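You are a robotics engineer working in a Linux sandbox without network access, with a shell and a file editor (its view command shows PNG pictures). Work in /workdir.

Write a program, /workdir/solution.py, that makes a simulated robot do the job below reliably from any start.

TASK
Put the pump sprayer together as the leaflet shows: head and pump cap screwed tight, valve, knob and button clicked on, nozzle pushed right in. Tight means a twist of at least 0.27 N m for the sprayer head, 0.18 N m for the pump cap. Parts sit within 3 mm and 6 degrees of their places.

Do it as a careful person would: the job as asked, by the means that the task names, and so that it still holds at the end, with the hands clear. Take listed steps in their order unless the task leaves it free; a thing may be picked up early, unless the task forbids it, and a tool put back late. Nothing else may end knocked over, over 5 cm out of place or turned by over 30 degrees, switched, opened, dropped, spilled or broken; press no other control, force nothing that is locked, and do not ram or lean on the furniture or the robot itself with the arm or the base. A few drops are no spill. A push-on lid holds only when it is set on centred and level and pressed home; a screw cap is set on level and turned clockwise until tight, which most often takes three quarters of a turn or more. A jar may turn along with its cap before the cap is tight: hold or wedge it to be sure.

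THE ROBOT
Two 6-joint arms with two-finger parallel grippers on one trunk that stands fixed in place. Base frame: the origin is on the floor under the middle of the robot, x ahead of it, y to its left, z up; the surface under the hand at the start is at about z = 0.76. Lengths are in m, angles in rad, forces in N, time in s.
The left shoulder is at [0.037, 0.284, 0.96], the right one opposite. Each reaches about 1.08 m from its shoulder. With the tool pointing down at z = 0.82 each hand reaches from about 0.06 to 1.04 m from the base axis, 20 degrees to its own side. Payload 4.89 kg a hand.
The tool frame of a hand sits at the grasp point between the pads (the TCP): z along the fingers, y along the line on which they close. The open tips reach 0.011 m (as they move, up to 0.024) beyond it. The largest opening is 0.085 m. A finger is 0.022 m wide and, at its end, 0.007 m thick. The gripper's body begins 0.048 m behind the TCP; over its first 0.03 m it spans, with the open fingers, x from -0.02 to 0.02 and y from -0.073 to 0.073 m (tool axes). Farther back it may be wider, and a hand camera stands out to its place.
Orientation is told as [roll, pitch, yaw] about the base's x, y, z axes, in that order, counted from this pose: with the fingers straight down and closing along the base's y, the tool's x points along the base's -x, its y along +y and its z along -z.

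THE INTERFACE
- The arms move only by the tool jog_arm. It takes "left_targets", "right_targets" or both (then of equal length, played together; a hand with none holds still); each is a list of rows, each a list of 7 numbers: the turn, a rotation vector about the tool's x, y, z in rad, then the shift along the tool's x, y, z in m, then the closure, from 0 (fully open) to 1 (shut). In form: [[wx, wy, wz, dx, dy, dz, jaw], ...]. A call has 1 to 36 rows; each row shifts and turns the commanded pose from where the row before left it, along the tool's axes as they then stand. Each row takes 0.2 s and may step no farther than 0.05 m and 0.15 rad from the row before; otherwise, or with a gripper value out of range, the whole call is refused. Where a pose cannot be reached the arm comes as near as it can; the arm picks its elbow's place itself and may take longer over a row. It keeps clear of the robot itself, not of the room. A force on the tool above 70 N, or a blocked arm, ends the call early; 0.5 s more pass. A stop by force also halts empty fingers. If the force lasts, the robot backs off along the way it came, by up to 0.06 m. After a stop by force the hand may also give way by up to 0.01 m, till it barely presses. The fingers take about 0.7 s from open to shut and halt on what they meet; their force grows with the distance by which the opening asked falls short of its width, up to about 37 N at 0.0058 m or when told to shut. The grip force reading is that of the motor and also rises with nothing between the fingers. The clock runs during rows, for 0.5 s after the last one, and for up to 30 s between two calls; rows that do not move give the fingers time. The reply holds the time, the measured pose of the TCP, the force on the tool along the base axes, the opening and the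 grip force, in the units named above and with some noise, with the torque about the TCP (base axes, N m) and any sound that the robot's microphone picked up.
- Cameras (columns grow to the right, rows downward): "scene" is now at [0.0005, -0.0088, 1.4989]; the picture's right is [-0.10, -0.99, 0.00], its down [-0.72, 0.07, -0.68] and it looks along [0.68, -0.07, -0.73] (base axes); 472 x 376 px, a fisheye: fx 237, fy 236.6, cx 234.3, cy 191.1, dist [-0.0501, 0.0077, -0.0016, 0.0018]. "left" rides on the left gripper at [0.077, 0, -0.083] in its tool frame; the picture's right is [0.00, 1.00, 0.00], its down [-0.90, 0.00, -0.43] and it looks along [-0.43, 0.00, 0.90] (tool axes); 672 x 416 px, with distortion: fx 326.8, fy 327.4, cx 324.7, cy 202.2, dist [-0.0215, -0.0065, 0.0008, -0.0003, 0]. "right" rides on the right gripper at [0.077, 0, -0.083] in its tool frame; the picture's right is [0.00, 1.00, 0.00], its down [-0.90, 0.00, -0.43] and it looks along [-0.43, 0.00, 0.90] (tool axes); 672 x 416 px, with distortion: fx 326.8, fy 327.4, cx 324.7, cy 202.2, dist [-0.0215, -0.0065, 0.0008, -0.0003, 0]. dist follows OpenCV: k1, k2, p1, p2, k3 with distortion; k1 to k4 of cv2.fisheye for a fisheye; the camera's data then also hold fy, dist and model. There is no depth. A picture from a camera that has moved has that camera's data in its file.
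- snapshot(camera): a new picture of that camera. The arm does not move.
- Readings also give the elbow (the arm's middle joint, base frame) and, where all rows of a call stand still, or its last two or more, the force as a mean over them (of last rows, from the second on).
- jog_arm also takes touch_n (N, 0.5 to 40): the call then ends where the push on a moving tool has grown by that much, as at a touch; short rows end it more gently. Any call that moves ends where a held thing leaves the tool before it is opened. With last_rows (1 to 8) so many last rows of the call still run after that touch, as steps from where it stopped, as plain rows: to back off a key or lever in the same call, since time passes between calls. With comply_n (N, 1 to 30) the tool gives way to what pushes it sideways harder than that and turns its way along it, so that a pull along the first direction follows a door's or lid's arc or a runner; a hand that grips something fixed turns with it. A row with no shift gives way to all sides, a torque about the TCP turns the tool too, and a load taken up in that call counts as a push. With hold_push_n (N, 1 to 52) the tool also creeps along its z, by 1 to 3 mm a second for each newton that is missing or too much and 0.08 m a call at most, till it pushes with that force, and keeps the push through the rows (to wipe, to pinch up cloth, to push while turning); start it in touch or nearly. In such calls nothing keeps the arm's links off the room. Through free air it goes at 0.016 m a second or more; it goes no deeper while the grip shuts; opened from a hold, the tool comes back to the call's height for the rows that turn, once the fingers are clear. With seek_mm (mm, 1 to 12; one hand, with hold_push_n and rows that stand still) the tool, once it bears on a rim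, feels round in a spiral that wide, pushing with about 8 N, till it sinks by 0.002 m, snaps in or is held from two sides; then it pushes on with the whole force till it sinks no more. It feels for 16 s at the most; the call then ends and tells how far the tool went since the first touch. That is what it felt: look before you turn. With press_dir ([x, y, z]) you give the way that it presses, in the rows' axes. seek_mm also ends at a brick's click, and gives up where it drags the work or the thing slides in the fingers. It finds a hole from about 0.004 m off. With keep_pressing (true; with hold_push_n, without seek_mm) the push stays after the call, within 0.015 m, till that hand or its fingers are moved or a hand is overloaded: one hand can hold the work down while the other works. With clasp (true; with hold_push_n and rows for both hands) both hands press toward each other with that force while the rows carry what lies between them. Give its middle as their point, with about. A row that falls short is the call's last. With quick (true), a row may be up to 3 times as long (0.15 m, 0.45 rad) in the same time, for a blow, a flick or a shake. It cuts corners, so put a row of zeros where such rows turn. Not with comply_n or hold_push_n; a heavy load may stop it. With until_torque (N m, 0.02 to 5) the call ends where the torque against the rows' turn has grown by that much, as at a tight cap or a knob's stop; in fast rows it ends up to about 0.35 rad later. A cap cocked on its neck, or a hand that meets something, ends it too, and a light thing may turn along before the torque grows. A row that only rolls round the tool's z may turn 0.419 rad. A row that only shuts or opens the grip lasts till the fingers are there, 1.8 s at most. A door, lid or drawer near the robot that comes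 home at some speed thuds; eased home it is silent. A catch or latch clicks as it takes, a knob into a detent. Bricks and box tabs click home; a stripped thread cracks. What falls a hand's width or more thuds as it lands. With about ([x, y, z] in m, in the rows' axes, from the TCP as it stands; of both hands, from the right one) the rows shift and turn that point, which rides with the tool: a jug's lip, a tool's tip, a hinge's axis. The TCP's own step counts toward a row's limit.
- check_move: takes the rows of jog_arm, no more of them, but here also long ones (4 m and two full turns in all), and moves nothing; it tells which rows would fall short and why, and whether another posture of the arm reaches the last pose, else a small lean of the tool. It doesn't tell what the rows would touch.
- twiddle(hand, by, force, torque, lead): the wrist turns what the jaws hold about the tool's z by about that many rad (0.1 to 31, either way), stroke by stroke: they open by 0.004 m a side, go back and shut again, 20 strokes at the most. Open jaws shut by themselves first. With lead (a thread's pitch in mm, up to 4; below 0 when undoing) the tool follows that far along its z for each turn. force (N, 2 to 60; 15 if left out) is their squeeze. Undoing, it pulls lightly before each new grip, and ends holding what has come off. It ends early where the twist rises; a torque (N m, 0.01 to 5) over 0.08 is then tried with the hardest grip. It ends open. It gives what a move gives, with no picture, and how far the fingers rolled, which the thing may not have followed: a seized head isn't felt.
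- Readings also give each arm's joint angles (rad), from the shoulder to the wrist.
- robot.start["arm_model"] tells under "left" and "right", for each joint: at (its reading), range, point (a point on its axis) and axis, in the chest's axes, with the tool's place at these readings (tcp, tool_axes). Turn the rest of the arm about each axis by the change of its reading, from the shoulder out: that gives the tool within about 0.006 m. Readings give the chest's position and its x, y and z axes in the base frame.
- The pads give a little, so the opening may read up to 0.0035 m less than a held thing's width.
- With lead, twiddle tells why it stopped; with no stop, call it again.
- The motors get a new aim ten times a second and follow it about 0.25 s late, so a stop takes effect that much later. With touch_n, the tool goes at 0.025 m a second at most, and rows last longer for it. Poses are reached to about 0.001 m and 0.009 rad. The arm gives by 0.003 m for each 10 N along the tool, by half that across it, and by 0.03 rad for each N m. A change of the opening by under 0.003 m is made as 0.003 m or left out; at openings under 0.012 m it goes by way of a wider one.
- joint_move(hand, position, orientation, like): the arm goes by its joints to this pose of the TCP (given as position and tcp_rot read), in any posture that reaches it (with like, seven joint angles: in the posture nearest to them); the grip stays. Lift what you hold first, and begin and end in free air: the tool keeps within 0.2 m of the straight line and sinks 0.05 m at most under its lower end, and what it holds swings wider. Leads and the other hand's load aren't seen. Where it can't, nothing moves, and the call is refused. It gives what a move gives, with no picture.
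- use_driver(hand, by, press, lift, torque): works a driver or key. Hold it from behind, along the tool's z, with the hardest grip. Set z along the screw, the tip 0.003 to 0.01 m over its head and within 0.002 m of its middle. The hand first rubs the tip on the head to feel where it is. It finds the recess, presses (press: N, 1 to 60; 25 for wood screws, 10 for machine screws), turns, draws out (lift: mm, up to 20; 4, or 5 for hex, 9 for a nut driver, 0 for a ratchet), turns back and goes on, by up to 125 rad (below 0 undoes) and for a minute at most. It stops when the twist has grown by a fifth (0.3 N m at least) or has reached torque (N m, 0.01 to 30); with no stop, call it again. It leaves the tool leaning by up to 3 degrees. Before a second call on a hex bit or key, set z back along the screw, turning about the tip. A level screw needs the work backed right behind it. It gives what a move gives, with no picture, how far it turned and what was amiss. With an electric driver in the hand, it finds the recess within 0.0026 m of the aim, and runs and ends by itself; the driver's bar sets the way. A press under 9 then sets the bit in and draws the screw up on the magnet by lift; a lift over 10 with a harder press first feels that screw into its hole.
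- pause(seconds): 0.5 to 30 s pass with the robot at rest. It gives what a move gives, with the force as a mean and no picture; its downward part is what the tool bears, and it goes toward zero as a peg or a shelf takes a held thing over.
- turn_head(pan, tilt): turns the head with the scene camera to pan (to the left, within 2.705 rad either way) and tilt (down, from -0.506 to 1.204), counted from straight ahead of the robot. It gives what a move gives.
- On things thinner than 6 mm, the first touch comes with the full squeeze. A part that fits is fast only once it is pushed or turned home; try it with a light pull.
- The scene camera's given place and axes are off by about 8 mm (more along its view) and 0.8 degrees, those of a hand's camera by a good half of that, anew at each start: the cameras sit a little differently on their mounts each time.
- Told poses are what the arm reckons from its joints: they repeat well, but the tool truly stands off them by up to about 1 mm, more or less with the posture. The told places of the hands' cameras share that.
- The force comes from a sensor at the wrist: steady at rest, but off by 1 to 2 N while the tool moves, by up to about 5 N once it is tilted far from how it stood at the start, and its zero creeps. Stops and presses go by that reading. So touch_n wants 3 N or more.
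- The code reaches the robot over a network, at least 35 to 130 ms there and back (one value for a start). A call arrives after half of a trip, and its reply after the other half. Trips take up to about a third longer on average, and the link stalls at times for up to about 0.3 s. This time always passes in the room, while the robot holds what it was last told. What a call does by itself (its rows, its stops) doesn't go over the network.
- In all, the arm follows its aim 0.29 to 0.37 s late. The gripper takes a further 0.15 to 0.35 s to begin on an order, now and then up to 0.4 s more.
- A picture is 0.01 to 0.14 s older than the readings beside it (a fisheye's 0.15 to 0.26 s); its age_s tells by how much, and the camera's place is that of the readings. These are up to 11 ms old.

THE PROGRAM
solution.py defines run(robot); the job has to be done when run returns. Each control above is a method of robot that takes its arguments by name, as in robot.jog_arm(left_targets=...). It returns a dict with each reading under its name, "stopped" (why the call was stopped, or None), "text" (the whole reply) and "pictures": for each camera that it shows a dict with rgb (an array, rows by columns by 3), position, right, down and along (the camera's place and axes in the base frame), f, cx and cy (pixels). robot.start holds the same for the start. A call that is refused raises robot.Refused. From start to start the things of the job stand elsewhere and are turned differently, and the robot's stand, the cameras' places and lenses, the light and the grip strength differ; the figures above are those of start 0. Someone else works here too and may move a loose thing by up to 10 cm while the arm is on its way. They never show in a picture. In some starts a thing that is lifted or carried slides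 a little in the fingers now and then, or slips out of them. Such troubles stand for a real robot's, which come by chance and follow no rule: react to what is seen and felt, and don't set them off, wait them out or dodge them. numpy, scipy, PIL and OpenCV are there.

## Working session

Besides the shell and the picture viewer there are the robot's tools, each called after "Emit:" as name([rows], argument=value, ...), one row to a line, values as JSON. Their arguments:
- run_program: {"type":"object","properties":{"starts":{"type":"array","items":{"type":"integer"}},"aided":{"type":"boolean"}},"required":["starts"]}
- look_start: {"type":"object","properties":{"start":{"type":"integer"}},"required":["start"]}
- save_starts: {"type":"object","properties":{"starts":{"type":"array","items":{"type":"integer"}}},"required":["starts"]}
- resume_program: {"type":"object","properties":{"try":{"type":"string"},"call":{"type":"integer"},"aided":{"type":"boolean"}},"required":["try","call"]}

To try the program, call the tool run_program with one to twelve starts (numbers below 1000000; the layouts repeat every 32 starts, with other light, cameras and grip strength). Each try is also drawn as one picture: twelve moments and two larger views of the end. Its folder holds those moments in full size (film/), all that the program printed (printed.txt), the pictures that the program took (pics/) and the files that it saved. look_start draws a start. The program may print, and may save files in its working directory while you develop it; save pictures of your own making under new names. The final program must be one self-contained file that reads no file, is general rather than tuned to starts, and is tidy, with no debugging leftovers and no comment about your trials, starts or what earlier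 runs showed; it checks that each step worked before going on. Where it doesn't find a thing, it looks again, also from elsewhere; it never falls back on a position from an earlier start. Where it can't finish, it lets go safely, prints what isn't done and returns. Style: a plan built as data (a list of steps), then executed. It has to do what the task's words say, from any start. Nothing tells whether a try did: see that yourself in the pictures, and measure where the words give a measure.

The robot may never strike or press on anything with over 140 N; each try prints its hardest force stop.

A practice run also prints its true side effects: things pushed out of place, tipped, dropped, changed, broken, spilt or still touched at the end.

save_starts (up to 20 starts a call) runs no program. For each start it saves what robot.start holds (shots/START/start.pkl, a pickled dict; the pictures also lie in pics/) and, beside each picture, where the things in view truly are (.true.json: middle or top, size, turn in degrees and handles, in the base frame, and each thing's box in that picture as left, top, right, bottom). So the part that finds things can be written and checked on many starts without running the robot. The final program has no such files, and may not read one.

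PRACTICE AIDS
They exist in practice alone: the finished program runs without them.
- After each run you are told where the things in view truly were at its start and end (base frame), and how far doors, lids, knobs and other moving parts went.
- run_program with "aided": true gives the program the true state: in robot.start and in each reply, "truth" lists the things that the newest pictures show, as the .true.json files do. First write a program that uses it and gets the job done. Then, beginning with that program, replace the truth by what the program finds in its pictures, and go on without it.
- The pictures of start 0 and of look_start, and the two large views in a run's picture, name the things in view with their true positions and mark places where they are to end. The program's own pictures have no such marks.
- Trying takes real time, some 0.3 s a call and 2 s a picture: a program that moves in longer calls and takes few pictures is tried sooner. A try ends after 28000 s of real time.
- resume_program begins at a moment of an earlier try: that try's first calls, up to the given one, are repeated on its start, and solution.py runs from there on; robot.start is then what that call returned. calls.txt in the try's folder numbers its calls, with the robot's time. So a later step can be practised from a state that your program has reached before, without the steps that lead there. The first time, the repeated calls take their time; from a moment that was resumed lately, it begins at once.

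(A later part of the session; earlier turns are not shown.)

```bash
cd /workdir; cat src/c_view.py
```

```text
from b_models import *


# ---------------------------------------------------------------- pictures

FAR = 9.0
STUBBY = 0.05  # the outline of a part shorter than this tells little of how it is turned


@dataclass
class Body:
    """A thing and where it is: in the base frame, or in the tool frame of the hand that holds it."""
    shape: Shape
    pose: np.ndarray
    colour: str = None
    hand: str = None

    def seen(self, view):
        """Its pose in the base frame when the picture was taken."""
        return view.tools[self.hand] @ self.pose if self.hand else self.pose


@dataclass
class Camera:
    """What has been learnt of a hand's camera: how it sits on its mount, and how it shows the board's colour."""
    mount: np.ndarray = field(default_factory=lambda: np.zeros(6))
    board_tint: np.ndarray = None


class View:
    """A picture of a hand's camera, with the robot's state at that time."""

    def __init__(self, picture, hand, camera, tools, robot_solids):
        self.hand, self.camera, self.tools = hand, camera, tools
        self.robot_solids = [s for s in robot_solids if np.linalg.norm(s.pose[:3, 3] - picture['position']) > 0.02]
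        self.rgb = picture['rgb'].astype(np.float32)
        self.focal = np.array([picture['f'], picture['fy']])
        self.middle = np.array([picture['cx'], picture['cy']])
        self.dist = np.asarray(picture['dist'], float)
        axes = np.column_stack([picture[k] for k in ('right', 'down', 'along')])
        self.told = frame(Rotation.from_matrix(axes).as_matrix(), picture['position'])
        self.offset = np.zeros(3)
        self.maps = {}

    @property
    def pose(self):
        return shifted(self.told @ nudged(np.eye(4), self.camera.mount), self.offset)

    def pixels(self, points):
        """Where points, given in the camera's axes, lie in the picture."""
        k1, k2, p1, p2, k3 = self.dist
        x, y = np.clip(points[:, :2] / np.maximum(points[:, 2:], 1e-4), -1.6, 1.6).T
        r = x * x + y * y
        radial = 1 + r * (k1 + r * (k2 + r * k3))
        bent = np.c_[x * radial + 2 * p1 * x * y + p2 * (r + 2 * x * x),
                     y * radial + p1 * (r + 2 * y * y) + 2 * p2 * x * y]
        return bent * self.focal + self.middle

    def project(self, points):
        points = np.asarray(points)
        return self.pixels(apply(inverse(self.pose), points.reshape(-1, 3))).reshape(*points.shape[:-1], 2)

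    def covers(self, pixels, margin=0):
        return np.all((pixels > margin) & (pixels < np.array(self.rgb.shape[1::-1]) - 1 - margin), axis=-1)

    def hiders(self, bodies):
        """All that may stand between the camera and a thing."""
        return Shape(self.robot_solids + [solid for body in bodies for solid in body.shape.at(body.seen(self))])

    def sees(self, points, hiders, short=2 * MM):
        eye = self.pose[:3, 3]
        free = hiders.cast(eye, unit(points - eye)) > np.linalg.norm(points - eye, axis=1) - short
        return free & self.covers(self.project(points), 3)

    def depths(self, bodies, step):
        """How far the known things are, at every step-th pixel."""
        grid = np.stack(np.meshgrid(*(np.arange(0.0, n, step) for n in self.rgb.shape[1::-1])), -1)
        lens = np.c_[np.diag(self.focal), self.middle]
        flat = cv2.undistortPoints(grid.reshape(-1, 1, 2), np.vstack([lens, Z]), self.dist)[:, 0]
        rays = unit(np.c_[flat, np.ones(len(flat))]) @ self.pose[:3, :3].T
        reach = np.minimum(self.hiders(bodies).cast(self.pose[:3, 3], rays, -1.5 * MM), FAR)
        return reach.reshape(grid.shape[:2]).astype(np.float32)

    def tint(self):
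        """For each pixel: the logarithms of red over green, of blue over green, and of the brightness."""
        if 'tint' not in self.maps:
            r, g, b = np.moveaxis(np.log(cv2.GaussianBlur(self.rgb, (0, 0), 0.8) + 6), 2, 0)
            self.maps['tint'] = np.dstack([r - g, b - g, (r + g + b) / 3])
        return self.maps['tint']

    def likeness(self, colour):
        """For each pixel, from 0 to 1, how much it looks like that colour."""
        if colour not in self.maps:
            margins = COLOURS[colour](*np.moveaxis(self.tint() - self.camera.board_tint, 2, 0))
            self.maps[colour] = np.clip(0.5 + np.min(margins, axis=0), 0, 1).astype(np.float32)
        return self.maps[colour]


# Each colour's bounds on the tint, counted from the board's: all are positive where it shows.
COLOURS = {
    'red': lambda red, blue, light: [3 * (red - 0.75), 3 * (blue + 0.8)],
    'yellow': lambda red, blue, light: [3 * (-0.68 - blue), 4 * (0.85 - red)],
    'blue': lambda red, blue, light: [5 * (blue - 0.26), 5 * (0.08 - red)],
    'grey': lambda red, blue, light: [12 * (red - 0.07), 8 * (0.36 - red), 14 * (blue + 0.02), 8 * (0.27 - blue),
                                      3 * (light + 0.75)],
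    'black': lambda red, blue, light: [np.maximum(np.minimum(12 * (red - 0.06), 14 * (blue + 0.02)), 3 * (-1.2 - light)),
                                       5 * (0.42 - red), 5 * (0.32 - blue), 1.5 * (0.15 - light)],
}


def sample(image, pixels):
    flat = pixels.reshape(len(pixels), -1, 2).astype(np.float32)
    values = cv2.remap(image, flat[..., 0], flat[..., 1], cv2.INTER_LINEAR, borderMode=cv2.BORDER_REPLICATE)
    return values.reshape(pixels.shape[:-1] + image.shape[2:])


# ---------------------------------------------------------------- fitting shapes to the edges in pictures

def outline(view, body, hiders):
    """The visible points of a body's outline: in its own frame, in the picture, and their outward normals there."""
    shape, pose, camera = body.shape, body.seen(view), view.pose
    to_camera, eye = inverse(camera) @ pose, apply(inverse(pose), camera[:3, 3])
    spacing = 4 * MM if shape.bound.max() > 0.04 and np.linalg.norm(eye) > 0.25 else 1.5 * MM
    index, spots, tangents = (np.concatenate(a) for a in zip(shape.creases(spacing), shape.limbs(eye, spacing)))
    points = shape.surface(index, spots)
    depth = np.linalg.norm(points - eye, axis=1)
    rays = (points - eye) / depth[:, None]
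    across = np.cross(rays, shape.outer(index, tangents))
    keep = view.covers(view.pixels(apply(to_camera, points)), 5) & (np.linalg.norm(across, axis=1) > 0.25)
    keep[keep] = shape.cast(eye, rays[keep], 0.12 * MM) > depth[keep] - 0.2 * MM
    index, points, depth, rays, across = (a[keep] for a in (index, points, depth, rays, unit(across) / view.focal[0]))
    plus, minus = (shape.cast(eye, unit(rays + s * across)) > depth + 12 * MM for s in (0.6, -0.6))
    across[minus] *= -1
    inner = shape.marked[index]
    keep = (plus != minus) | inner
    for s in (-3, 0, 3):
        beside = unit(rays[keep] + s * across[keep]) @ pose[:3, :3].T
        keep[keep] = hiders.cast(camera[:3, 3], beside, 0.3 * MM) > depth[keep] - MM
    points, rays, across = points[keep], rays[keep], across[keep] * depth[keep, None]
    pixels = view.pixels(apply(to_camera, points))
    along = unit(view.pixels(apply(to_camera, points + np.cross(rays, across))) - pixels)
    normals = np.c_[-along[:, 1], along[:, 0]]
    normals *= np.sign(np.sum(normals * (view.pixels(apply(to_camera, points + across)) - pixels), 1))[:, None]
    return points, pixels, normals, inner[keep]


def find_edges(view, colour, pixels, normals, inner, reach):
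    """How far along its normal each point's edge lies in the picture, and how sure that is (0 to 1)."""
    steps = np.arange(-reach - 3, reach + 3.01, 0.5)
    line = pixels[:, None] + steps[:, None] * normals[:, None]
    along = np.c_[-normals[:, 1], normals[:, 0]][:, None]
    profile = sum(sample(view.rgb, line + s * along) for s in (-1, 0, 1)) / 3
    slope = np.linalg.norm(profile[:, 7:-3] - profile[:, 3:-7], axis=2)
    sure = np.clip((slope - 4) / 25, 0, 1)
    if colour:
        like = sample(view.likeness(colour), line)
        sure *= np.where(inner[:, None], 0.7, np.clip(0.25 + 1.5 * (like[:, :-10] - like[:, 10:]), 0.02, 1))
    steps, rows = steps[5:-5], np.arange(len(pixels))
    worth, expected = sure * slope ** 0.3, np.zeros(len(pixels))
    if reach > 4:
        shifts = np.array(list(itertools.product(np.arange(-reach, reach + 1), repeat=2)))
        shifts = shifts[np.linalg.norm(shifts, axis=1) <= reach]
        votes = worth[rows, np.round((shifts @ normals.T - steps[0]) * 2).astype(int)].sum(1)
        expected = normals @ shifts[np.argmax(votes * (1 - 0.1 * np.linalg.norm(shifts, axis=1) / reach))]
    peaks = (slope[:, 1:-1] >= slope[:, :-2]) & (slope[:, 1:-1] > slope[:, 2:])
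    worth = peaks * worth[:, 1:-1] * np.exp(-0.5 * ((steps[1:-1] - expected[:, None]) / (1 + 0.3 * reach)) ** 2)
    best = worth.argmax(1) + 1
    before, top, after = (slope[rows, best + k] for k in (-1, 0, 1))
    offsets = steps[best] + 0.25 * (before - after) / np.minimum(before - 2 * top + after, -1e-6)
    return np.clip(offsets, -reach - 1, reach + 1), sure[rows, best] * (worth.max(1) > 0)


@dataclass
class Match:
    """How well a body fits the pictures: the number of outline points in view, and the share that lie on edges."""
    count: int = 0
    hits: float = 0.0

    @property
    def share(self):
        return self.hits / (self.count + 5)


def fit(views, free, others, reaches, slack=0.1 * MM, calibrate=False, focus=None):
    """Move the free bodies until their outlines lie on the pictures' edges, and tell how well each does.

    `free` lists each body with the doubt about its pose.
    Each picture may stand off its told place by about `slack`; with `calibrate` the cameras' mounts are fitted too.
    Edges count the less, the farther they are from the point `focus`.
    """
    bodies = [body for body, _ in free]
    cameras = list({view.hand: view.camera for view in views}.items()) if calibrate else []
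    first_view, first_mount = 6 * len(free), 6 * len(free) + 3 * len(views)
    prior = np.linalg.inv(block_diag(*[d for _, d in free], slack ** 2 * np.eye(3 * len(views)),
                                     *[doubt(0.008, 5 * MM)] * len(cameras)))
    starts = [body.pose for body in bodies]
    for view in views:
        view.offset = np.zeros(3)
    for reach in reaches:
        edges = []
        for (v, view), (b, body) in itertools.product(enumerate(views), enumerate(bodies)):
            riding = body.hand == view.hand
            kept, view.offset = view.offset, view.offset * (not riding)
            hiders = view.hiders([other for other in (*bodies, *others) if other is not body])
            points, pixels, normals, inner = outline(view, body, hiders)
            camera, view.offset = view.pose, kept
            if len(points) < 6:
                continue
            offset, sure = find_edges(view, body.colour, pixels, normals, inner, reach)
            local = apply(inverse(camera) @ body.seen(view), points)
            pull = np.column_stack([np.sum((view.pixels(local + 1e-5 * axis) - pixels) * normals, 1) * 1e5
                                    for axis in (X, Y, Z)])
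            outer = pull @ camera[:3, :3].T
            own = outer @ view.tools[body.hand][:3, :3] if body.hand else outer
            slope = np.zeros((len(points), len(prior)))
            slope[:, 6 * b:6 * b + 6] = np.c_[np.cross(points @ body.pose[:3, :3].T, own), own]
            slope[:, first_view + 3 * v:first_view + 3 * v + 3] = -outer * (not riding)
            for c, (hand, _) in enumerate(cameras):
                if hand == view.hand:
                    slope[:, first_mount + 6 * c:first_mount + 6 * c + 6] = -np.c_[np.cross(local, pull), pull]
            edges.append((slope, offset, sure, apply(body.seen(view), points), np.full(len(sure), b)))
        if not edges:
            return [Match() for _ in bodies]
        slope, offset, sure, spot, owner = (np.concatenate(column) for column in zip(*edges))
        care = 1 if focus is None else 1 / (1 + np.sum((spot - focus) ** 2, 1) / 0.035 ** 2)
        state = np.concatenate([difference(body.pose, start) for body, start in zip(bodies, starts)]
                               + [view.offset for view in views] + [camera.mount for _, camera in cameras])
        step = np.zeros(len(prior))
        for scale in np.geomspace(1.5 * reach, max(0.9, 0.3 * reach), 6):
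            weight = care * sure / (1 + ((offset - slope @ step) / scale) ** 2) ** 2
            step = np.linalg.solve((slope.T * weight) @ slope + prior, (slope.T * weight) @ offset - prior @ state)
        for b, body in enumerate(bodies):
            body.pose = nudged(body.pose, step[6 * b:6 * b + 6])
        for v, view in enumerate(views):
            view.offset = view.offset + step[first_view + 3 * v:first_view + 3 * v + 3]
        for c, (_, camera) in enumerate(cameras):
            camera.mount = camera.mount + step[first_mount + 6 * c:first_mount + 6 * c + 6]
    hits = np.minimum(1, 2.5 * sure) * np.exp(-0.5 * ((offset - slope @ step) / 0.9) ** 2)
    return [Match(int(np.sum(owner == b)), float(hits[owner == b].sum())) for b in range(len(bodies))]


# ---------------------------------------------------------------- searching for a part

def colour_cloud(views, colour, others, low, high, cell):
    """For each cell of a box in space, how much the pictures that see it agree that it has the colour."""
    axes = [np.arange(a, b, cell) for a, b in zip(low, high)]
    grid = np.stack(np.meshgrid(*axes, indexing='ij'), -1).reshape(len(axes[0]), -1, 3)
    total, count = np.zeros((2, *grid.shape[:2]), np.float32)
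    for view in views:
        pixels = view.project(grid)
        depth, like = sample(view.depths(others, 4), pixels / 4), sample(view.likeness(colour), pixels)
        seen = view.covers(pixels) & (depth > np.linalg.norm(grid - view.pose[:3, 3], axis=2))
        trust = seen * np.where((depth < FAR - 1) & (like > 0.3), 0.15, 1)  # the colour may be of a known thing behind
        total += trust * like
        count += trust
    agreed = total / np.maximum(count, 1)
    return (agreed ** 2 * count / (count + 0.15 * len(views))).reshape([len(axis) for axis in axes])


def guesses(cloud, low, cell, shape, rests, random):
    """Poses in which a shape fills the cloud and has none of it round it, the best first.

    `rests` are the heights on which its lowest point may lie.
    """
    skin = scattered(shape.skin(cell), 200)
    near = (skin[:, None] + random.normal(0, 1.5 * cell, (len(skin), 60, 3))).reshape(-1, 3)
    gap = shape.distance(near)
    inside = scattered(near[gap < -0.4 * cell], 100)
    probes = np.vstack([inside, scattered(near[(gap > cell) & (gap < 2 * cell)], 100)])
    weights = np.repeat([1, -0.7], 100) / 100

    def worth(turns, origins):
        flat = 0
        for k, size in enumerate(cloud.shape):
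            along = (turns[:, k] @ probes.T + origins[:, k, None] - low[k]) / cell + 0.5
            flat = flat * size + np.clip(along.astype(np.int32), 0, size - 1)
        return cloud.ravel()[flat] @ weights

    chance = np.maximum(cloud - cv2.blur(cloud, (11, 11)).reshape(cloud.shape), 1e-4).ravel() ** 3
    cells = np.column_stack(np.unravel_index(random.choice(len(chance), 40000, p=chance / chance.sum()), cloud.shape))
    turns = Rotation.random(len(cells), rng=random).as_matrix()
    lowest = (turns[:, 2] @ skin.T).min(1)
    origins = low + cells * cell - np.einsum('nij,nj->ni', turns, random.choice(inside, len(cells)))
    origins[:, 2] = random.choice(rests, len(cells)) - lowest
    scores, middle, size = worth(turns, origins), skin.mean(0), np.linalg.norm(skin - skin.mean(0), axis=1).max()
    keep = np.argsort(-scores)[:400]
    turns, origins, scores = turns[keep], origins[keep], scores[keep]
    for stride in np.geomspace(2.5 * cell, 0.3 * cell, 90):
        tried = Rotation.from_rotvec(random.normal(0, stride / size, (len(keep), 3))).as_matrix() @ turns
        moved = origins + (turns - tried) @ middle + random.normal(0, stride / 2, origins.shape)
        new = np.where((tried[:, 2] @ skin.T).min(1) + moved[:, 2] > min(rests) - cell, worth(tried, moved), -1)
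        better = new > scores
        turns[better], origins[better], scores[better] = tried[better], moved[better], new[better]
    best = np.argsort(-scores)
    return [frame(turns[i], origins[i]) for i in best if scores[i] > max(0.12, 0.6 * scores[best[0]])]


def apart(shape, a, b):
    """How far two poses of a shape are from each other: the most by which the ends of its solids differ."""
    ends = np.vstack([shape.centre + s * shape.axes[:, :, 2] * shape.size[:, 2:] for s in (-1, 1)])
    return np.linalg.norm(apply(a, ends) - apply(b, ends), axis=1).max()


def search(views, shape, colour, others, low, high, rests, random):
    """Look for a part anywhere in a box: the best fitting body and its match, or None."""
    cell = np.clip(shape.length / 10, 2.5 * MM, 4 * MM)
    low, high = np.r_[low, min(rests) - cell], np.r_[high, max(rests) + min(shape.length, 0.1) + 3 * cell]
    tried = []
    for pose in guesses(colour_cloud(views, colour, others, low, high, cell), low, cell, shape, rests, random):
        for turned in variants(shape, pose):
            if len(tried) < 10 and all(apart(shape, turned, other) > 0.12 * shape.length for other in tried):
                tried.append(turned)
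    return best_fit(views, shape, colour, others, tried)


def variants(shape, pose):
    """The pose and others about the same middle that look alike: end for end or, for a stubby part, at rest."""
    axis = pose[:3, 2]
    goals = [axis, -axis]
    if shape.length < STUBBY:
        goals = [Z, -Z, axis] + [turn(Z * k * math.pi / 3) @ unit(axis * (1, 1, 0) + 1e-6 * X) for k in range(6)]
    return [aligned(pose, goal, shape.middle) for goal in goals]


def best_fit(views, shape, colour, others, tried):
    """The best fitting body from these first poses, with its match; a part is rather upright than upside down."""
    found = [(Body(shape, pose, colour), None) for pose in tried]
    for reaches, keep in (((6, 4, 3), 3), ((8, 4, 4, 3, 2, 2), 1)):
        found = [(body, fit(views, [(body, doubt(0.5, 0.02))], others, reaches, 0.01 * MM)[0]) for body, _ in found]
        found = sorted(found, key=lambda pair: -pair[1].share - 0.015 * pair[0].pose[2, 2])[:keep]
    return found[0] if found else (None, Match())
```

```bash
cd /workdir; cat src/d_arm.py src/e_bench.py
```

```text
from c_view import *


# ---------------------------------------------------------------- the arms

DOWN = np.diag([-1.0, 1.0, -1.0])  # the tool's axes with the fingers straight down
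WRIST_RANGE = 2.85


class Trouble(Exception):
    """Something did not go as planned."""


def level(yaw=0.0, pitch=0.0):
    """The tool's axes, turned from straight down: a pitch below zero lifts the fingers toward the yaw."""
    return turn(Z * yaw) @ turn(Y * pitch) @ DOWN


class Arm:
    """An arm's geometry, with the elbow up and the wrist the way round in which it starts."""

    def __init__(self, model, chest):
        points, across = np.array(model['point']) + chest, np.array(model['axis'][1])
        tcp, along = np.array(model['tcp']) + chest, np.array(model['tool_axes'][2])
        self.base, self.limits = points[0], np.array(model['range'])
        self.hand_length = (tcp - points[5]) @ along
        joints = np.array([points[1], points[3], points[5], tcp - self.hand_length * along]) - self.base
        self.offsets = joints @ across
        self.lengths = np.linalg.norm(np.diff(joints - np.outer(self.offsets, across), axis=0), axis=1)

    def posture(self, tools):
        """For each tool pose: its (heading, pitch, roll, spin), how far the joints are from their limits, the links."""
        upper, fore, link_length = self.lengths
        wrist = tools[:, :3, 3] - self.hand_length * tools[:, :3, 2]
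        x, y, z = (wrist - self.base).T
        heading = np.arctan2(y, x) - np.arcsin(np.clip(self.offsets[3] / np.hypot(x, y), -1, 1))
        out, across = (np.c_[np.cos(heading + a), np.sin(heading + a), 0 * z] for a in (0, QUARTER))
        own = np.einsum('nji,njk->nik', np.stack([out, across, 0 * out + Z], 2), tools[:, :3, :3]) @ DOWN
        pitch, roll = np.arctan2(own[:, 0, 2], own[:, 2, 2]), np.arcsin(np.clip(-own[:, 1, 2], -1, 1))
        spin = np.arctan2(own[:, 1, 0], own[:, 1, 1])
        knuckle = wrist - link_length * (np.cos(pitch)[:, None] * out - np.sin(pitch)[:, None] * Z)
        radius, height = np.sum((knuckle - self.base) * out, 1), (knuckle - self.base)[:, 2]
        span = np.hypot(radius, height)
        bend = np.arccos(np.clip((span ** 2 - upper ** 2 - fore ** 2) / (2 * upper * fore), -1, 1))
        lean = np.arctan2(radius, height) - np.arctan2(fore * np.sin(bend), upper + fore * np.cos(bend))
        spare = np.min([np.minimum(angle - low, high - angle) for angle, (low, high) in (
            (heading, (-1.7, 1.7)), (lean, self.limits[1]), (bend, (0.3, self.limits[3, 1])),
            (lean + bend - pitch, self.limits[4]), (roll, (-1.3, 1.3)), (spin, self.limits[6]))], axis=0)
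        elbow = self.base + upper * (np.sin(lean)[:, None] * out + np.cos(lean)[:, None] * Z)
        inner, outer = self.offsets[0] * across, (self.offsets[1] - self.offsets[3]) * across
        links = np.stack([
            (self.base + inner, elbow + inner), (elbow + inner, elbow + outer + self.offsets[3] * across),
            (elbow + self.offsets[1] * across, knuckle + outer), (knuckle + outer, knuckle + 0.02 * across),
            (knuckle, wrist), (wrist - 0.02 * tools[:, :3, 2], wrist + 0.06 * tools[:, :3, 2])])
        return np.c_[heading, pitch, roll, spin], spare, links.transpose(2, 0, 1, 3)

    LINK_RADII = (0.06, 0.06, 0.047, 0.044, 0.044, 0.044)

    def between(self, start, end, step=0.012):
        """Tool poses on a straight line, turning so that the wrist's joints move evenly."""
        angles = self.posture(np.array([start, end]))[0]
        length = max(np.linalg.norm(end[:3, 3] - start[:3, 3]), 0.18 * np.linalg.norm(angles[1] - angles[0]))
        return self.blend(start, end, np.linspace(0, 1, 2 + int(length / step)))

    def blend(self, start, end, shares):
        angles = self.posture(np.array([start, end]))[0]
        angles = angles[0] + shares[:, None] * (angles[1] - angles[0])
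        tools = np.tile(np.eye(4), (len(shares), 1, 1))
        tools[:, :3, :3] = (Rotation.from_euler('z', angles[:, :1])
                            * Rotation.from_euler('YXZ', angles[:, 1:])).as_matrix() @ DOWN
        tools[:, :3, 3] = start[:3, 3] + shares[:, None] * (end[:3, 3] - start[:3, 3])
        return tools

    def solids(self, tool, gap):
        """The arm and its hand, as something to be hidden by or to keep clear of."""
        found = [solid for shape in gripper(round(gap / MM)) for solid in shape.at(tool)]
        for (start, end), radius in zip(self.posture(tool[None])[2][0], self.LINK_RADII):
            way = unit(end - start) * radius * 0.8
            found += beam(start - way, end + way, radius)
        return found


class Space:
    """Where one arm may go: it knows the obstacles, the other arm and what the hand carries."""

    def __init__(self, arm, solids, other_solids, gap, load=np.zeros((0, 3))):
        self.arm, self.things, self.other = arm, Shape(solids), Shape(other_solids)
        points, berth = hand_points(round(gap / MM))
        self.points, self.berth = np.vstack([points, load]), np.r_[berth, np.zeros(len(load))]

    def room(self, tools, most=0.02):
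        """For each tool pose, the clearance that is left (below zero where it collides or cannot be reached)."""
        _, spare, links = self.arm.posture(tools)
        left = np.full(len(tools), -1.0)
        shares = np.linspace(0, 1, 7)[:, None]
        radii = np.repeat(self.arm.LINK_RADII, len(shares))
        for chunk in np.array_split(np.nonzero(spare > 0.04)[0], 1 + len(tools) // 16):
            if len(chunk):
                hand = (self.points @ tools[chunk, :3, :3].transpose(0, 2, 1) + tools[chunk, None, :3, 3]).reshape(-1, 3)
                limbs = (links[chunk, :, :1] + shares * (links[chunk, :, 1:] - links[chunk, :, :1])).reshape(-1, 3)
                left[chunk] = np.min([
                    (shape.distance(points, most + np.max(berth)).reshape(len(chunk), -1) - berth).min(1)
                    for shape, points, berth in ((self.things, hand, self.berth), (self.things, limbs, radii + 0.01),
                                                 (self.other, hand, 0.02), (self.other, limbs, radii + 0.025))], axis=0)
        return left

    def passes(self, start, end, margin):
        """Whether the straight way keeps the margin, or near its ends as much as they have."""
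        tools = self.arm.between(start, end)
        spin = self.arm.posture(tools)[0][:, 3]
        if np.abs(np.diff(spin)).max() > 1:
            return False
        room = self.room(tools)
        steps = np.arange(len(tools)) * 1.5 * MM - MM
        need = np.minimum(margin, np.minimum(room[0] + steps, room[-1] + steps[::-1]))
        return bool(np.all(room >= np.maximum(need, -0.05)))

    def route(self, start, end, margin=0.015):
        """Way points from start to end: straight if that is free, else over or round the obstacles."""
        if self.passes(start, end, margin):
            return [end]
        low = max(start[2, 3], end[2, 3])
        for height, back in sorted(itertools.product((0, 0.04, 0.09, 0.15, 0.22, 0.3), (0, 0.08, 0.16, 0.26)), key=sum):
            top = [shifted(pose, (-back, 0, low + height - pose[2, 3])) for pose in (start, end)]
            half = self.arm.blend(*top, np.array([0.5]))[0]
            for stops in ([half], top, [top[0], frame(start[:3, :3], half[:3, 3]), half, top[1]]):
                if (self.room(np.array(stops)).min() > min(margin, 0.005)
                        and all(self.passes(a, b, margin) for a, b in zip([start] + stops, stops + [end]))):
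                    return stops + [end]
        return None


class Robot:
    """The robot's controls in terms of tool poses, with its latest readings."""

    def __init__(self, link):
        self.link, self.reading, self.sounds = link, link.start, []
        chest = np.array(link.start['chest position'])
        self.arms = {hand: Arm(link.start['arm_model'][hand], chest) for hand in HANDS}
        self.cameras = {hand: Camera() for hand in HANDS}
        self.aims = {hand: self.tool(hand) for hand in HANDS}
        self.closures = dict.fromkeys(HANDS, 0.0)

    def tool(self, hand):
        axes = Rotation.from_euler('xyz', self.reading[hand + '_tcp_rot']).as_matrix() @ DOWN
        return frame(axes, self.reading[hand + '_position'])

    def gap(self, hand):
        return float(np.clip(self.reading[hand + '_finger_gap'], 0, FULL_GAP))

    def force(self, hand):  #DEV
        return np.array(self.reading[hand + '_ft_force'])  #DEV
  #DEV
    def twist(self, hand):
        """The torque against a clockwise turn about the vertical."""
        return self.reading[hand + '_ft_torque'][2]

    def wrist_left(self, hand, tool):
        """How far the wrist can still turn the tool clockwise."""
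        return self.arms[hand].posture(tool[None])[0][0, 3] + WRIST_RANGE

    def solids(self, hand):
        return self.arms[hand].solids(self.tool(hand), self.gap(hand))

    def picture(self, hand):
        picture = self.link.snapshot(camera=hand)['pictures'][hand]
        return View(picture, hand, self.cameras[hand], {h: self.tool(h) for h in HANDS},
                    self.solids('left') + self.solids('right'))

    def follow(self, hand, poses, **options):
        """Lead the tool through the poses, one row each. Tells why it was stopped, if it was."""
        for first in range(0, len(poses), 36):
            rows, aim = [], self.aims[hand]
            for pose in poses[first:first + 36]:
                step, aim = inverse(aim) @ pose, pose
                rows.append([*np.round(np.r_[turn_of(step[:3, :3]), step[:3, 3]], 7).tolist(), self.closures[hand]])
            try:
                self.reading = self.link.jog_arm(**{hand + '_targets': rows}, **options)
            except self.link.Refused as refusal:
                raise Trouble(f'a move was refused: {refusal}') from None
            self.sounds += re.findall(r'heard: (.*)', self.reading['text'])
            miss = difference(self.tool(hand), aim)
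            arrived = np.linalg.norm(miss[3:]) < 1.5 * MM and np.linalg.norm(miss[:3]) < 0.015
            plain = arrived and not self.reading['stopped'] and 'hold_push_n' not in options
            self.aims[hand] = nudged(aim, 0.25 * miss) if plain else self.tool(hand)
            if self.reading['stopped']:
                return self.reading['stopped']
        return None

    def glide(self, hand, stops, speed=0.2, **options):
        """Go through the way points on straight lines, easing into each."""
        arm, poses, start = self.arms[hand], [], self.aims[hand]
        for end in stops:
            fine = arm.between(start, end, 0.004)
            turns = Rotation.from_matrix(fine[:-1, :3, :3].transpose(0, 2, 1) @ fine[1:, :3, :3]).magnitude()
            rows = max(np.linalg.norm(end[:3, 3] - start[:3, 3]) / (0.2 * speed), turns.max() * len(turns) / 0.135)
            ramp = np.minimum(1, np.minimum(*(np.arange(1, math.ceil(rows) + 2)[::s] / 2 for s in (1, -1))))
            poses += list(arm.blend(start, end, np.cumsum(ramp) / ramp.sum())) + [end]
            start = end
        return self.follow(hand, poses, **options)

    def order_gap(self, hand, gap):
        """Have the fingers go to this opening with the next move; at zero they shut with their whole force."""
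        self.closures[hand] = float(np.clip(1 - gap / FULL_GAP, 0, 1))

    def open_to(self, hand, gap):
        self.order_gap(hand, gap)
        self.follow(hand, [self.aims[hand]] * 3)

    def push(self, hand, way, force, **options):
        """Push for a moment along a direction of the base frame."""
        return self.follow(hand, [self.aims[hand]] * 6, hold_push_n=force,
                           press_dir=(way @ self.aims[hand][:3, :3]).tolist(), **options)
from d_arm import *


# ---------------------------------------------------------------- the bench

SIDE = {'left': 1, 'right': -1}
OTHER = {'left': 'right', 'right': 'left'}

# Survey pictures of each hand: (x, y) looked at on its half of the board, distance, tilt of the view, its bearing.
SURVEY = (((0, 0.22), 0.36, 0.0, 0.0), ((0.02, 0.14), 0.33, 0.75, 0.0), ((0, 0.16), 0.33, 0.45, -1.5),
          ((0.03, 0.2), 0.36, 0.2, 2.6), ((0, 0.2), 0.34, 0.2, 1.3))
WIDER_SURVEY = (((0, 0.42), 0.38, 0.1, 0.0), ((0, 0.4), 0.36, 0.6, 0.8), ((0.2, 0.3), 0.42, 0.4, 0.0),
                ((0.18, 0.08), 0.4, 0.35, -1.0), ((-0.06, 0.05), 0.33, 0.5, -0.6), ((0.1, 0.04), 0.36, 0.5, -2.0))


def viewpoint(target, distance, tilt, bearing):
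    """The tool pose whose camera sees the target clear of the fingers, `tilt` off the vertical, toward `bearing`."""
    axes = level(bearing, 0.3 - tilt)
    way = turn(Z * bearing) @ (X * math.sin(tilt) - Z * math.cos(tilt))
    return frame(axes, target - distance * way - axes @ CAMERA[:3, 3])


def find_board(views):
    """The board's pose, roughly: where a rectangle of its size is most surely greener than what is round it."""
    cell, half = 4 * MM, np.array([0.125, 0.38])
    grid = np.stack(np.meshgrid(np.arange(0.25, 1.15, cell), np.arange(-0.8, 0.8, cell), [BOARD_HEIGHT],
                                indexing='ij'), -1)[:, :, 0]
    found = []
    for yaw in np.radians(np.arange(-12, 13, 2)):
        points, steps = (grid - grid.mean((0, 1))) @ turn(Z * yaw).T + grid.mean((0, 1)), 0
        for view in views:
            pixels = view.project(points)
            red = np.where(view.covers(pixels), sample(view.tint(), pixels)[..., 0], np.nan)
            steps = steps + np.nan_to_num(np.clip([np.roll(red, -2, k) - np.roll(red, 2, k) for k in (0, 1)], -0.2, 0.2))
        n = np.round(half / cell).astype(int)
        long, short = cv2.blur(steps[0], (2 * n[1], 1)), cv2.blur(steps[1], (1, 2 * n[0]))
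        score = (np.roll(long, -n[0], 0) - np.roll(long, n[0], 0) + np.roll(short, -n[1], 1) - np.roll(short, n[1], 1))
        found.append((score.max(), frame(turn(Z * yaw), points[np.unravel_index(score.argmax(), score.shape)])))
    return max(found, key=lambda pair: pair[0])[1]


class Bench:
    """What is known of the bench and the things on it, and the moves that keep clear of them."""

    def __init__(self, robot):
        self.robot, self.bodies, self.random = robot, {}, np.random.default_rng(0)
        self.steadying = None  # the hand that holds the sprayer still

    def known(self, *without):
        return [body for name, body in self.bodies.items() if name not in without]

    def pose_of(self, name):
        body = self.bodies[name]
        return self.robot.tool(body.hand) @ body.pose if body.hand else body.pose

    def obstacles(self, without=()):
        """The solids of all that is not in a hand."""
        if 'board' not in self.bodies:
            return box((300, 1500), (-900, 900), (700, 940)) + box((850, 1500), (-900, 900), (940, 1040))
        board = self.bodies['board'].pose
        solids = GROUND.at(board)
        for name, body in self.bodies.items():
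            if name not in without and not body.hand:
                solids += (EASEL if name == 'leaflet' else body.shape).at(body.pose)
        return solids

    def space(self, hand, gap=None, without=(), load=None, alone=False):
        """The free space of an arm; `alone` takes the other arm to be parked."""
        robot, other = self.robot, OTHER[hand]
        held = [body for body in self.bodies.values() if body.hand == hand]
        if load is None:
            load = np.vstack([apply(body.pose, body.shape.hull[::2]) for body in held] + [np.zeros((0, 3))])
        other_solids = robot.arms[other].solids(self.parking(other), FULL_GAP) if alone else robot.solids(other)
        other_solids += [solid for body in self.bodies.values() if body.hand == other and not alone
                         for solid in body.shape.at(robot.tool(other) @ body.pose)]
        if gap is None:
            gap = max(robot.gap(hand), (1 - robot.closures[hand]) * FULL_GAP)
        return Space(robot.arms[hand], self.obstacles(without), other_solids, gap, load)

    @staticmethod
    def parking(hand):
        return frame(level(), (0.38, 0.42 * SIDE[hand], 1.12))

    def is_free(self, hand):
        """Whether the hand holds nothing, so that it may be sent away."""
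        return hand != self.steadying and all(body.hand != hand for body in self.bodies.values())

    def park(self, hand):
        if np.linalg.norm(difference(self.robot.tool(hand), self.parking(hand))) > 0.02:
            self.travel(hand, self.parking(hand), make_way=False)

    def travel(self, hand, goal, speed=0.2, make_way=True):
        """Go to a pose through free air, parking the other arm if it is in the way."""
        stops = self.space(hand).route(self.robot.aims[hand], goal)
        if stops is None and make_way and self.is_free(OTHER[hand]):
            self.park(OTHER[hand])
            stops = self.space(hand).route(self.robot.aims[hand], goal)
        if stops is None:
            raise Trouble(f'no free way for the {hand} arm')
        stopped = self.robot.glide(hand, stops, speed)
        if not stopped and np.linalg.norm(difference(self.robot.tool(hand), goal)[3:]) > 3 * MM:
            stopped = self.robot.glide(hand, [goal], speed / 2)
        if stopped or np.linalg.norm(difference(self.robot.tool(hand), goal)[3:]) > 5 * MM:
            raise Trouble(f'the {hand} arm did not arrive: {stopped}')

    def move(self, hand, stops, speed=0.08, **options):
        """Go straight through way points that are known to be free of things. Tells why it was stopped, if it was."""
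        robot, other = self.robot, OTHER[hand]
        tools = np.vstack([robot.arms[hand].between(a, b) for a, b in zip([robot.aims[hand]] + stops, stops)])
        if self.is_free(other) and Space(robot.arms[hand], [], robot.solids(other), robot.gap(hand)).room(tools).min() < -0.005:
            self.park(other)
        return robot.glide(hand, stops, speed, **options)

    def back_out(self, hand):
        """Take an empty hand out from among the things, by the straight way that has most room."""
        space, tool = self.space(hand), self.robot.aims[hand]
        if space.room(tool[None])[0] < 0.015:
            ends = [shifted(tool, length * way) for length in (0.055, 0.03)
                    for way in (-tool[:3, 2], unit(Z - tool[:3, 2]), Z)]
            rooms = [space.room(space.arm.between(tool, end, 0.006)[1:]) for end in ends]
            scores = [min(room.min(), 2 * MM) + 0.05 * room[-1] - 0.1 * MM * k for k, room in enumerate(rooms)]
            self.move(hand, [ends[int(np.argmax(scores))]])

    def look_from(self, hand, goals):
        """A picture from the first of these poses that is free, or None."""
        goals = np.array(goals)
        self.robot.order_gap(hand, FULL_GAP)
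        for goal in goals[self.space(hand, alone=True).room(goals) > 0.012]:
            self.travel(hand, goal)
            return self.robot.picture(hand)
        return None

    def observe(self, hand, points, subjects, views, tilts, distances=(0.17, 0.21, 0.26)):
        """One more picture of the points, from where it adds most to these views; None if there is no such place.

        The bodies named in `subjects` are not counted as standing in the way.
        """
        robot, target, other = self.robot, points.mean(0), OTHER[hand]
        alone, now = self.is_free(other), {h: robot.tool(h) for h in HANDS}
        robot.order_gap(hand, FULL_GAP)
        goals = np.array([viewpoint(target, *where) for where in
                          itertools.product(distances, tilts, np.radians(np.arange(-180, 180, 15)))])
        for view in views:
            goals = goals[unit(goals[:, :3] @ CAMERA[:, 3] - target) @ unit(view.pose[:3, 3] - target) < 0.94]
        angles, spare, _ = robot.arms[hand].posture(goals)
        here = robot.arms[hand].posture(now[hand][None])[0][0]
        hiders = Shape([solid for body in self.known(*subjects) for solid in
                        body.shape.at(now[body.hand] @ body.pose if body.hand else body.pose)]
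                       + ([] if alone else robot.solids(other)))

        def telling(eye):
            way, distance = unit(target - eye), np.linalg.norm(target - eye)
            free = np.mean(hiders.cast(eye, unit(points - eye)) > np.linalg.norm(points - eye, axis=1) - MM)
            return (np.eye(3) - np.outer(way, way)) * (free * 0.2 / distance) ** 2

        known = 0.08 * np.eye(3) + sum(telling(view.pose[:3, 3]) for view in views)
        gains = [np.linalg.slogdet(known + telling(apply(goal, CAMERA[:3, 3])))[1] - 0.12 * np.abs(angle - here).sum()
                 - 0.15 * angle[2] ** 2 if left > 0.12 else -math.inf for goal, angle, left in zip(goals, angles, spare)]
        space, tries = self.space(hand, alone=alone), 6
        for k in np.argsort(gains)[::-1]:
            if gains[k] == -math.inf or not tries:
                break
            if space.room(goals[k:k + 1])[0] > 0.01:
                tries -= 1
                if space.route(robot.aims[hand], goals[k]):
                    if alone and self.space(hand).room(goals[k:k + 1])[0] < 0.01:
                        self.park(other)
                    self.travel(hand, goals[k])
                    return robot.picture(hand)
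        return None

    def survey(self):
        """Find the board, the tank and the leaflet, and learn how the cameras sit. Returns the pictures."""
        views = [self.look_from(hand, [frame(level(), (0.56, 0.24 * SIDE[hand], 1.17))]) for hand in HANDS]
        pose = find_board(views)
        board, tank = Body(BOARD, pose), Body(TANK, pose @ TANK_PLACE)
        self.bodies.update(board=board, tank=tank, room=Body(ROOM, pose), leaflet=Body(LEAFLET, pose @ place(125, -360, -8)))
        views += self.scan(SURVEY)
        self.calibrate(views)
        return views

    def scan(self, places):
        """Pictures of the bench, each hand taking those of its own half."""
        views, board = [], self.bodies['board'].pose
        for hand in HANDS:
            self.park(OTHER[hand])
            for (x, y), distance, tilt, bearing in places:
                target = apply(board, (x, y * SIDE[hand], 0))
                views.append(self.look_from(hand, [
                    viewpoint(target, distance + more, tilt * less, bearing * SIDE[hand] * less)
                    for less in (1, 0.8, 0.6, 0.4) for more in (0, 0.03, 0.06)]))
        return [view for view in views if view]

    def calibrate(self, views):
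        board, tank = self.bodies['board'], self.bodies['tank']
        flat = doubt((0.002, 0.002, 0.03), (0.01, 0.01, 0.5 * MM))
        fit(views, [(board, flat)], [tank], (20, 14, 10), slack=3 * MM)
        tank.pose = board.pose @ TANK_PLACE
        matches = fit(views, [(board, flat), (tank, doubt((0.001, 0.001, 0.02), (3 * MM, 3 * MM, 0.5 * MM)))], [],
                      (12, 8, 5, 3, 2, 2), slack=0.3 * MM, calibrate=True)
        if min(match.share for match in matches) < 0.55:
            raise Trouble('the board and the tank do not look as expected')
        self.bodies['room'].pose = board.pose
        spots = apply(board.pose, self.random.uniform((-0.12, -0.37, MM), (0.12, 0.37, MM), (600, 3)))
        for hand, camera in self.robot.cameras.items():
            camera.board_tint = np.median(np.vstack([
                sample(view.tint(), view.project(spots))[view.sees(spots, view.hiders([board, tank]))]
                for view in views if view.hand == hand]), axis=0)
        leaflets = [Body(LEAFLET, board.pose @ place(x, -360, -8)) for x in range(135, 216, 16)]
        shares = [fit(views, [(leaflet, doubt((0.003, 0.003, 0.1), (0.02, 0.02, MM)))], self.known('leaflet'),
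                      (14, 10, 6, 4, 2), 0.01 * MM)[0].share for leaflet in leaflets]
        if max(shares) > 0.5:
            self.bodies['leaflet'] = leaflets[int(np.argmax(shares))]
```

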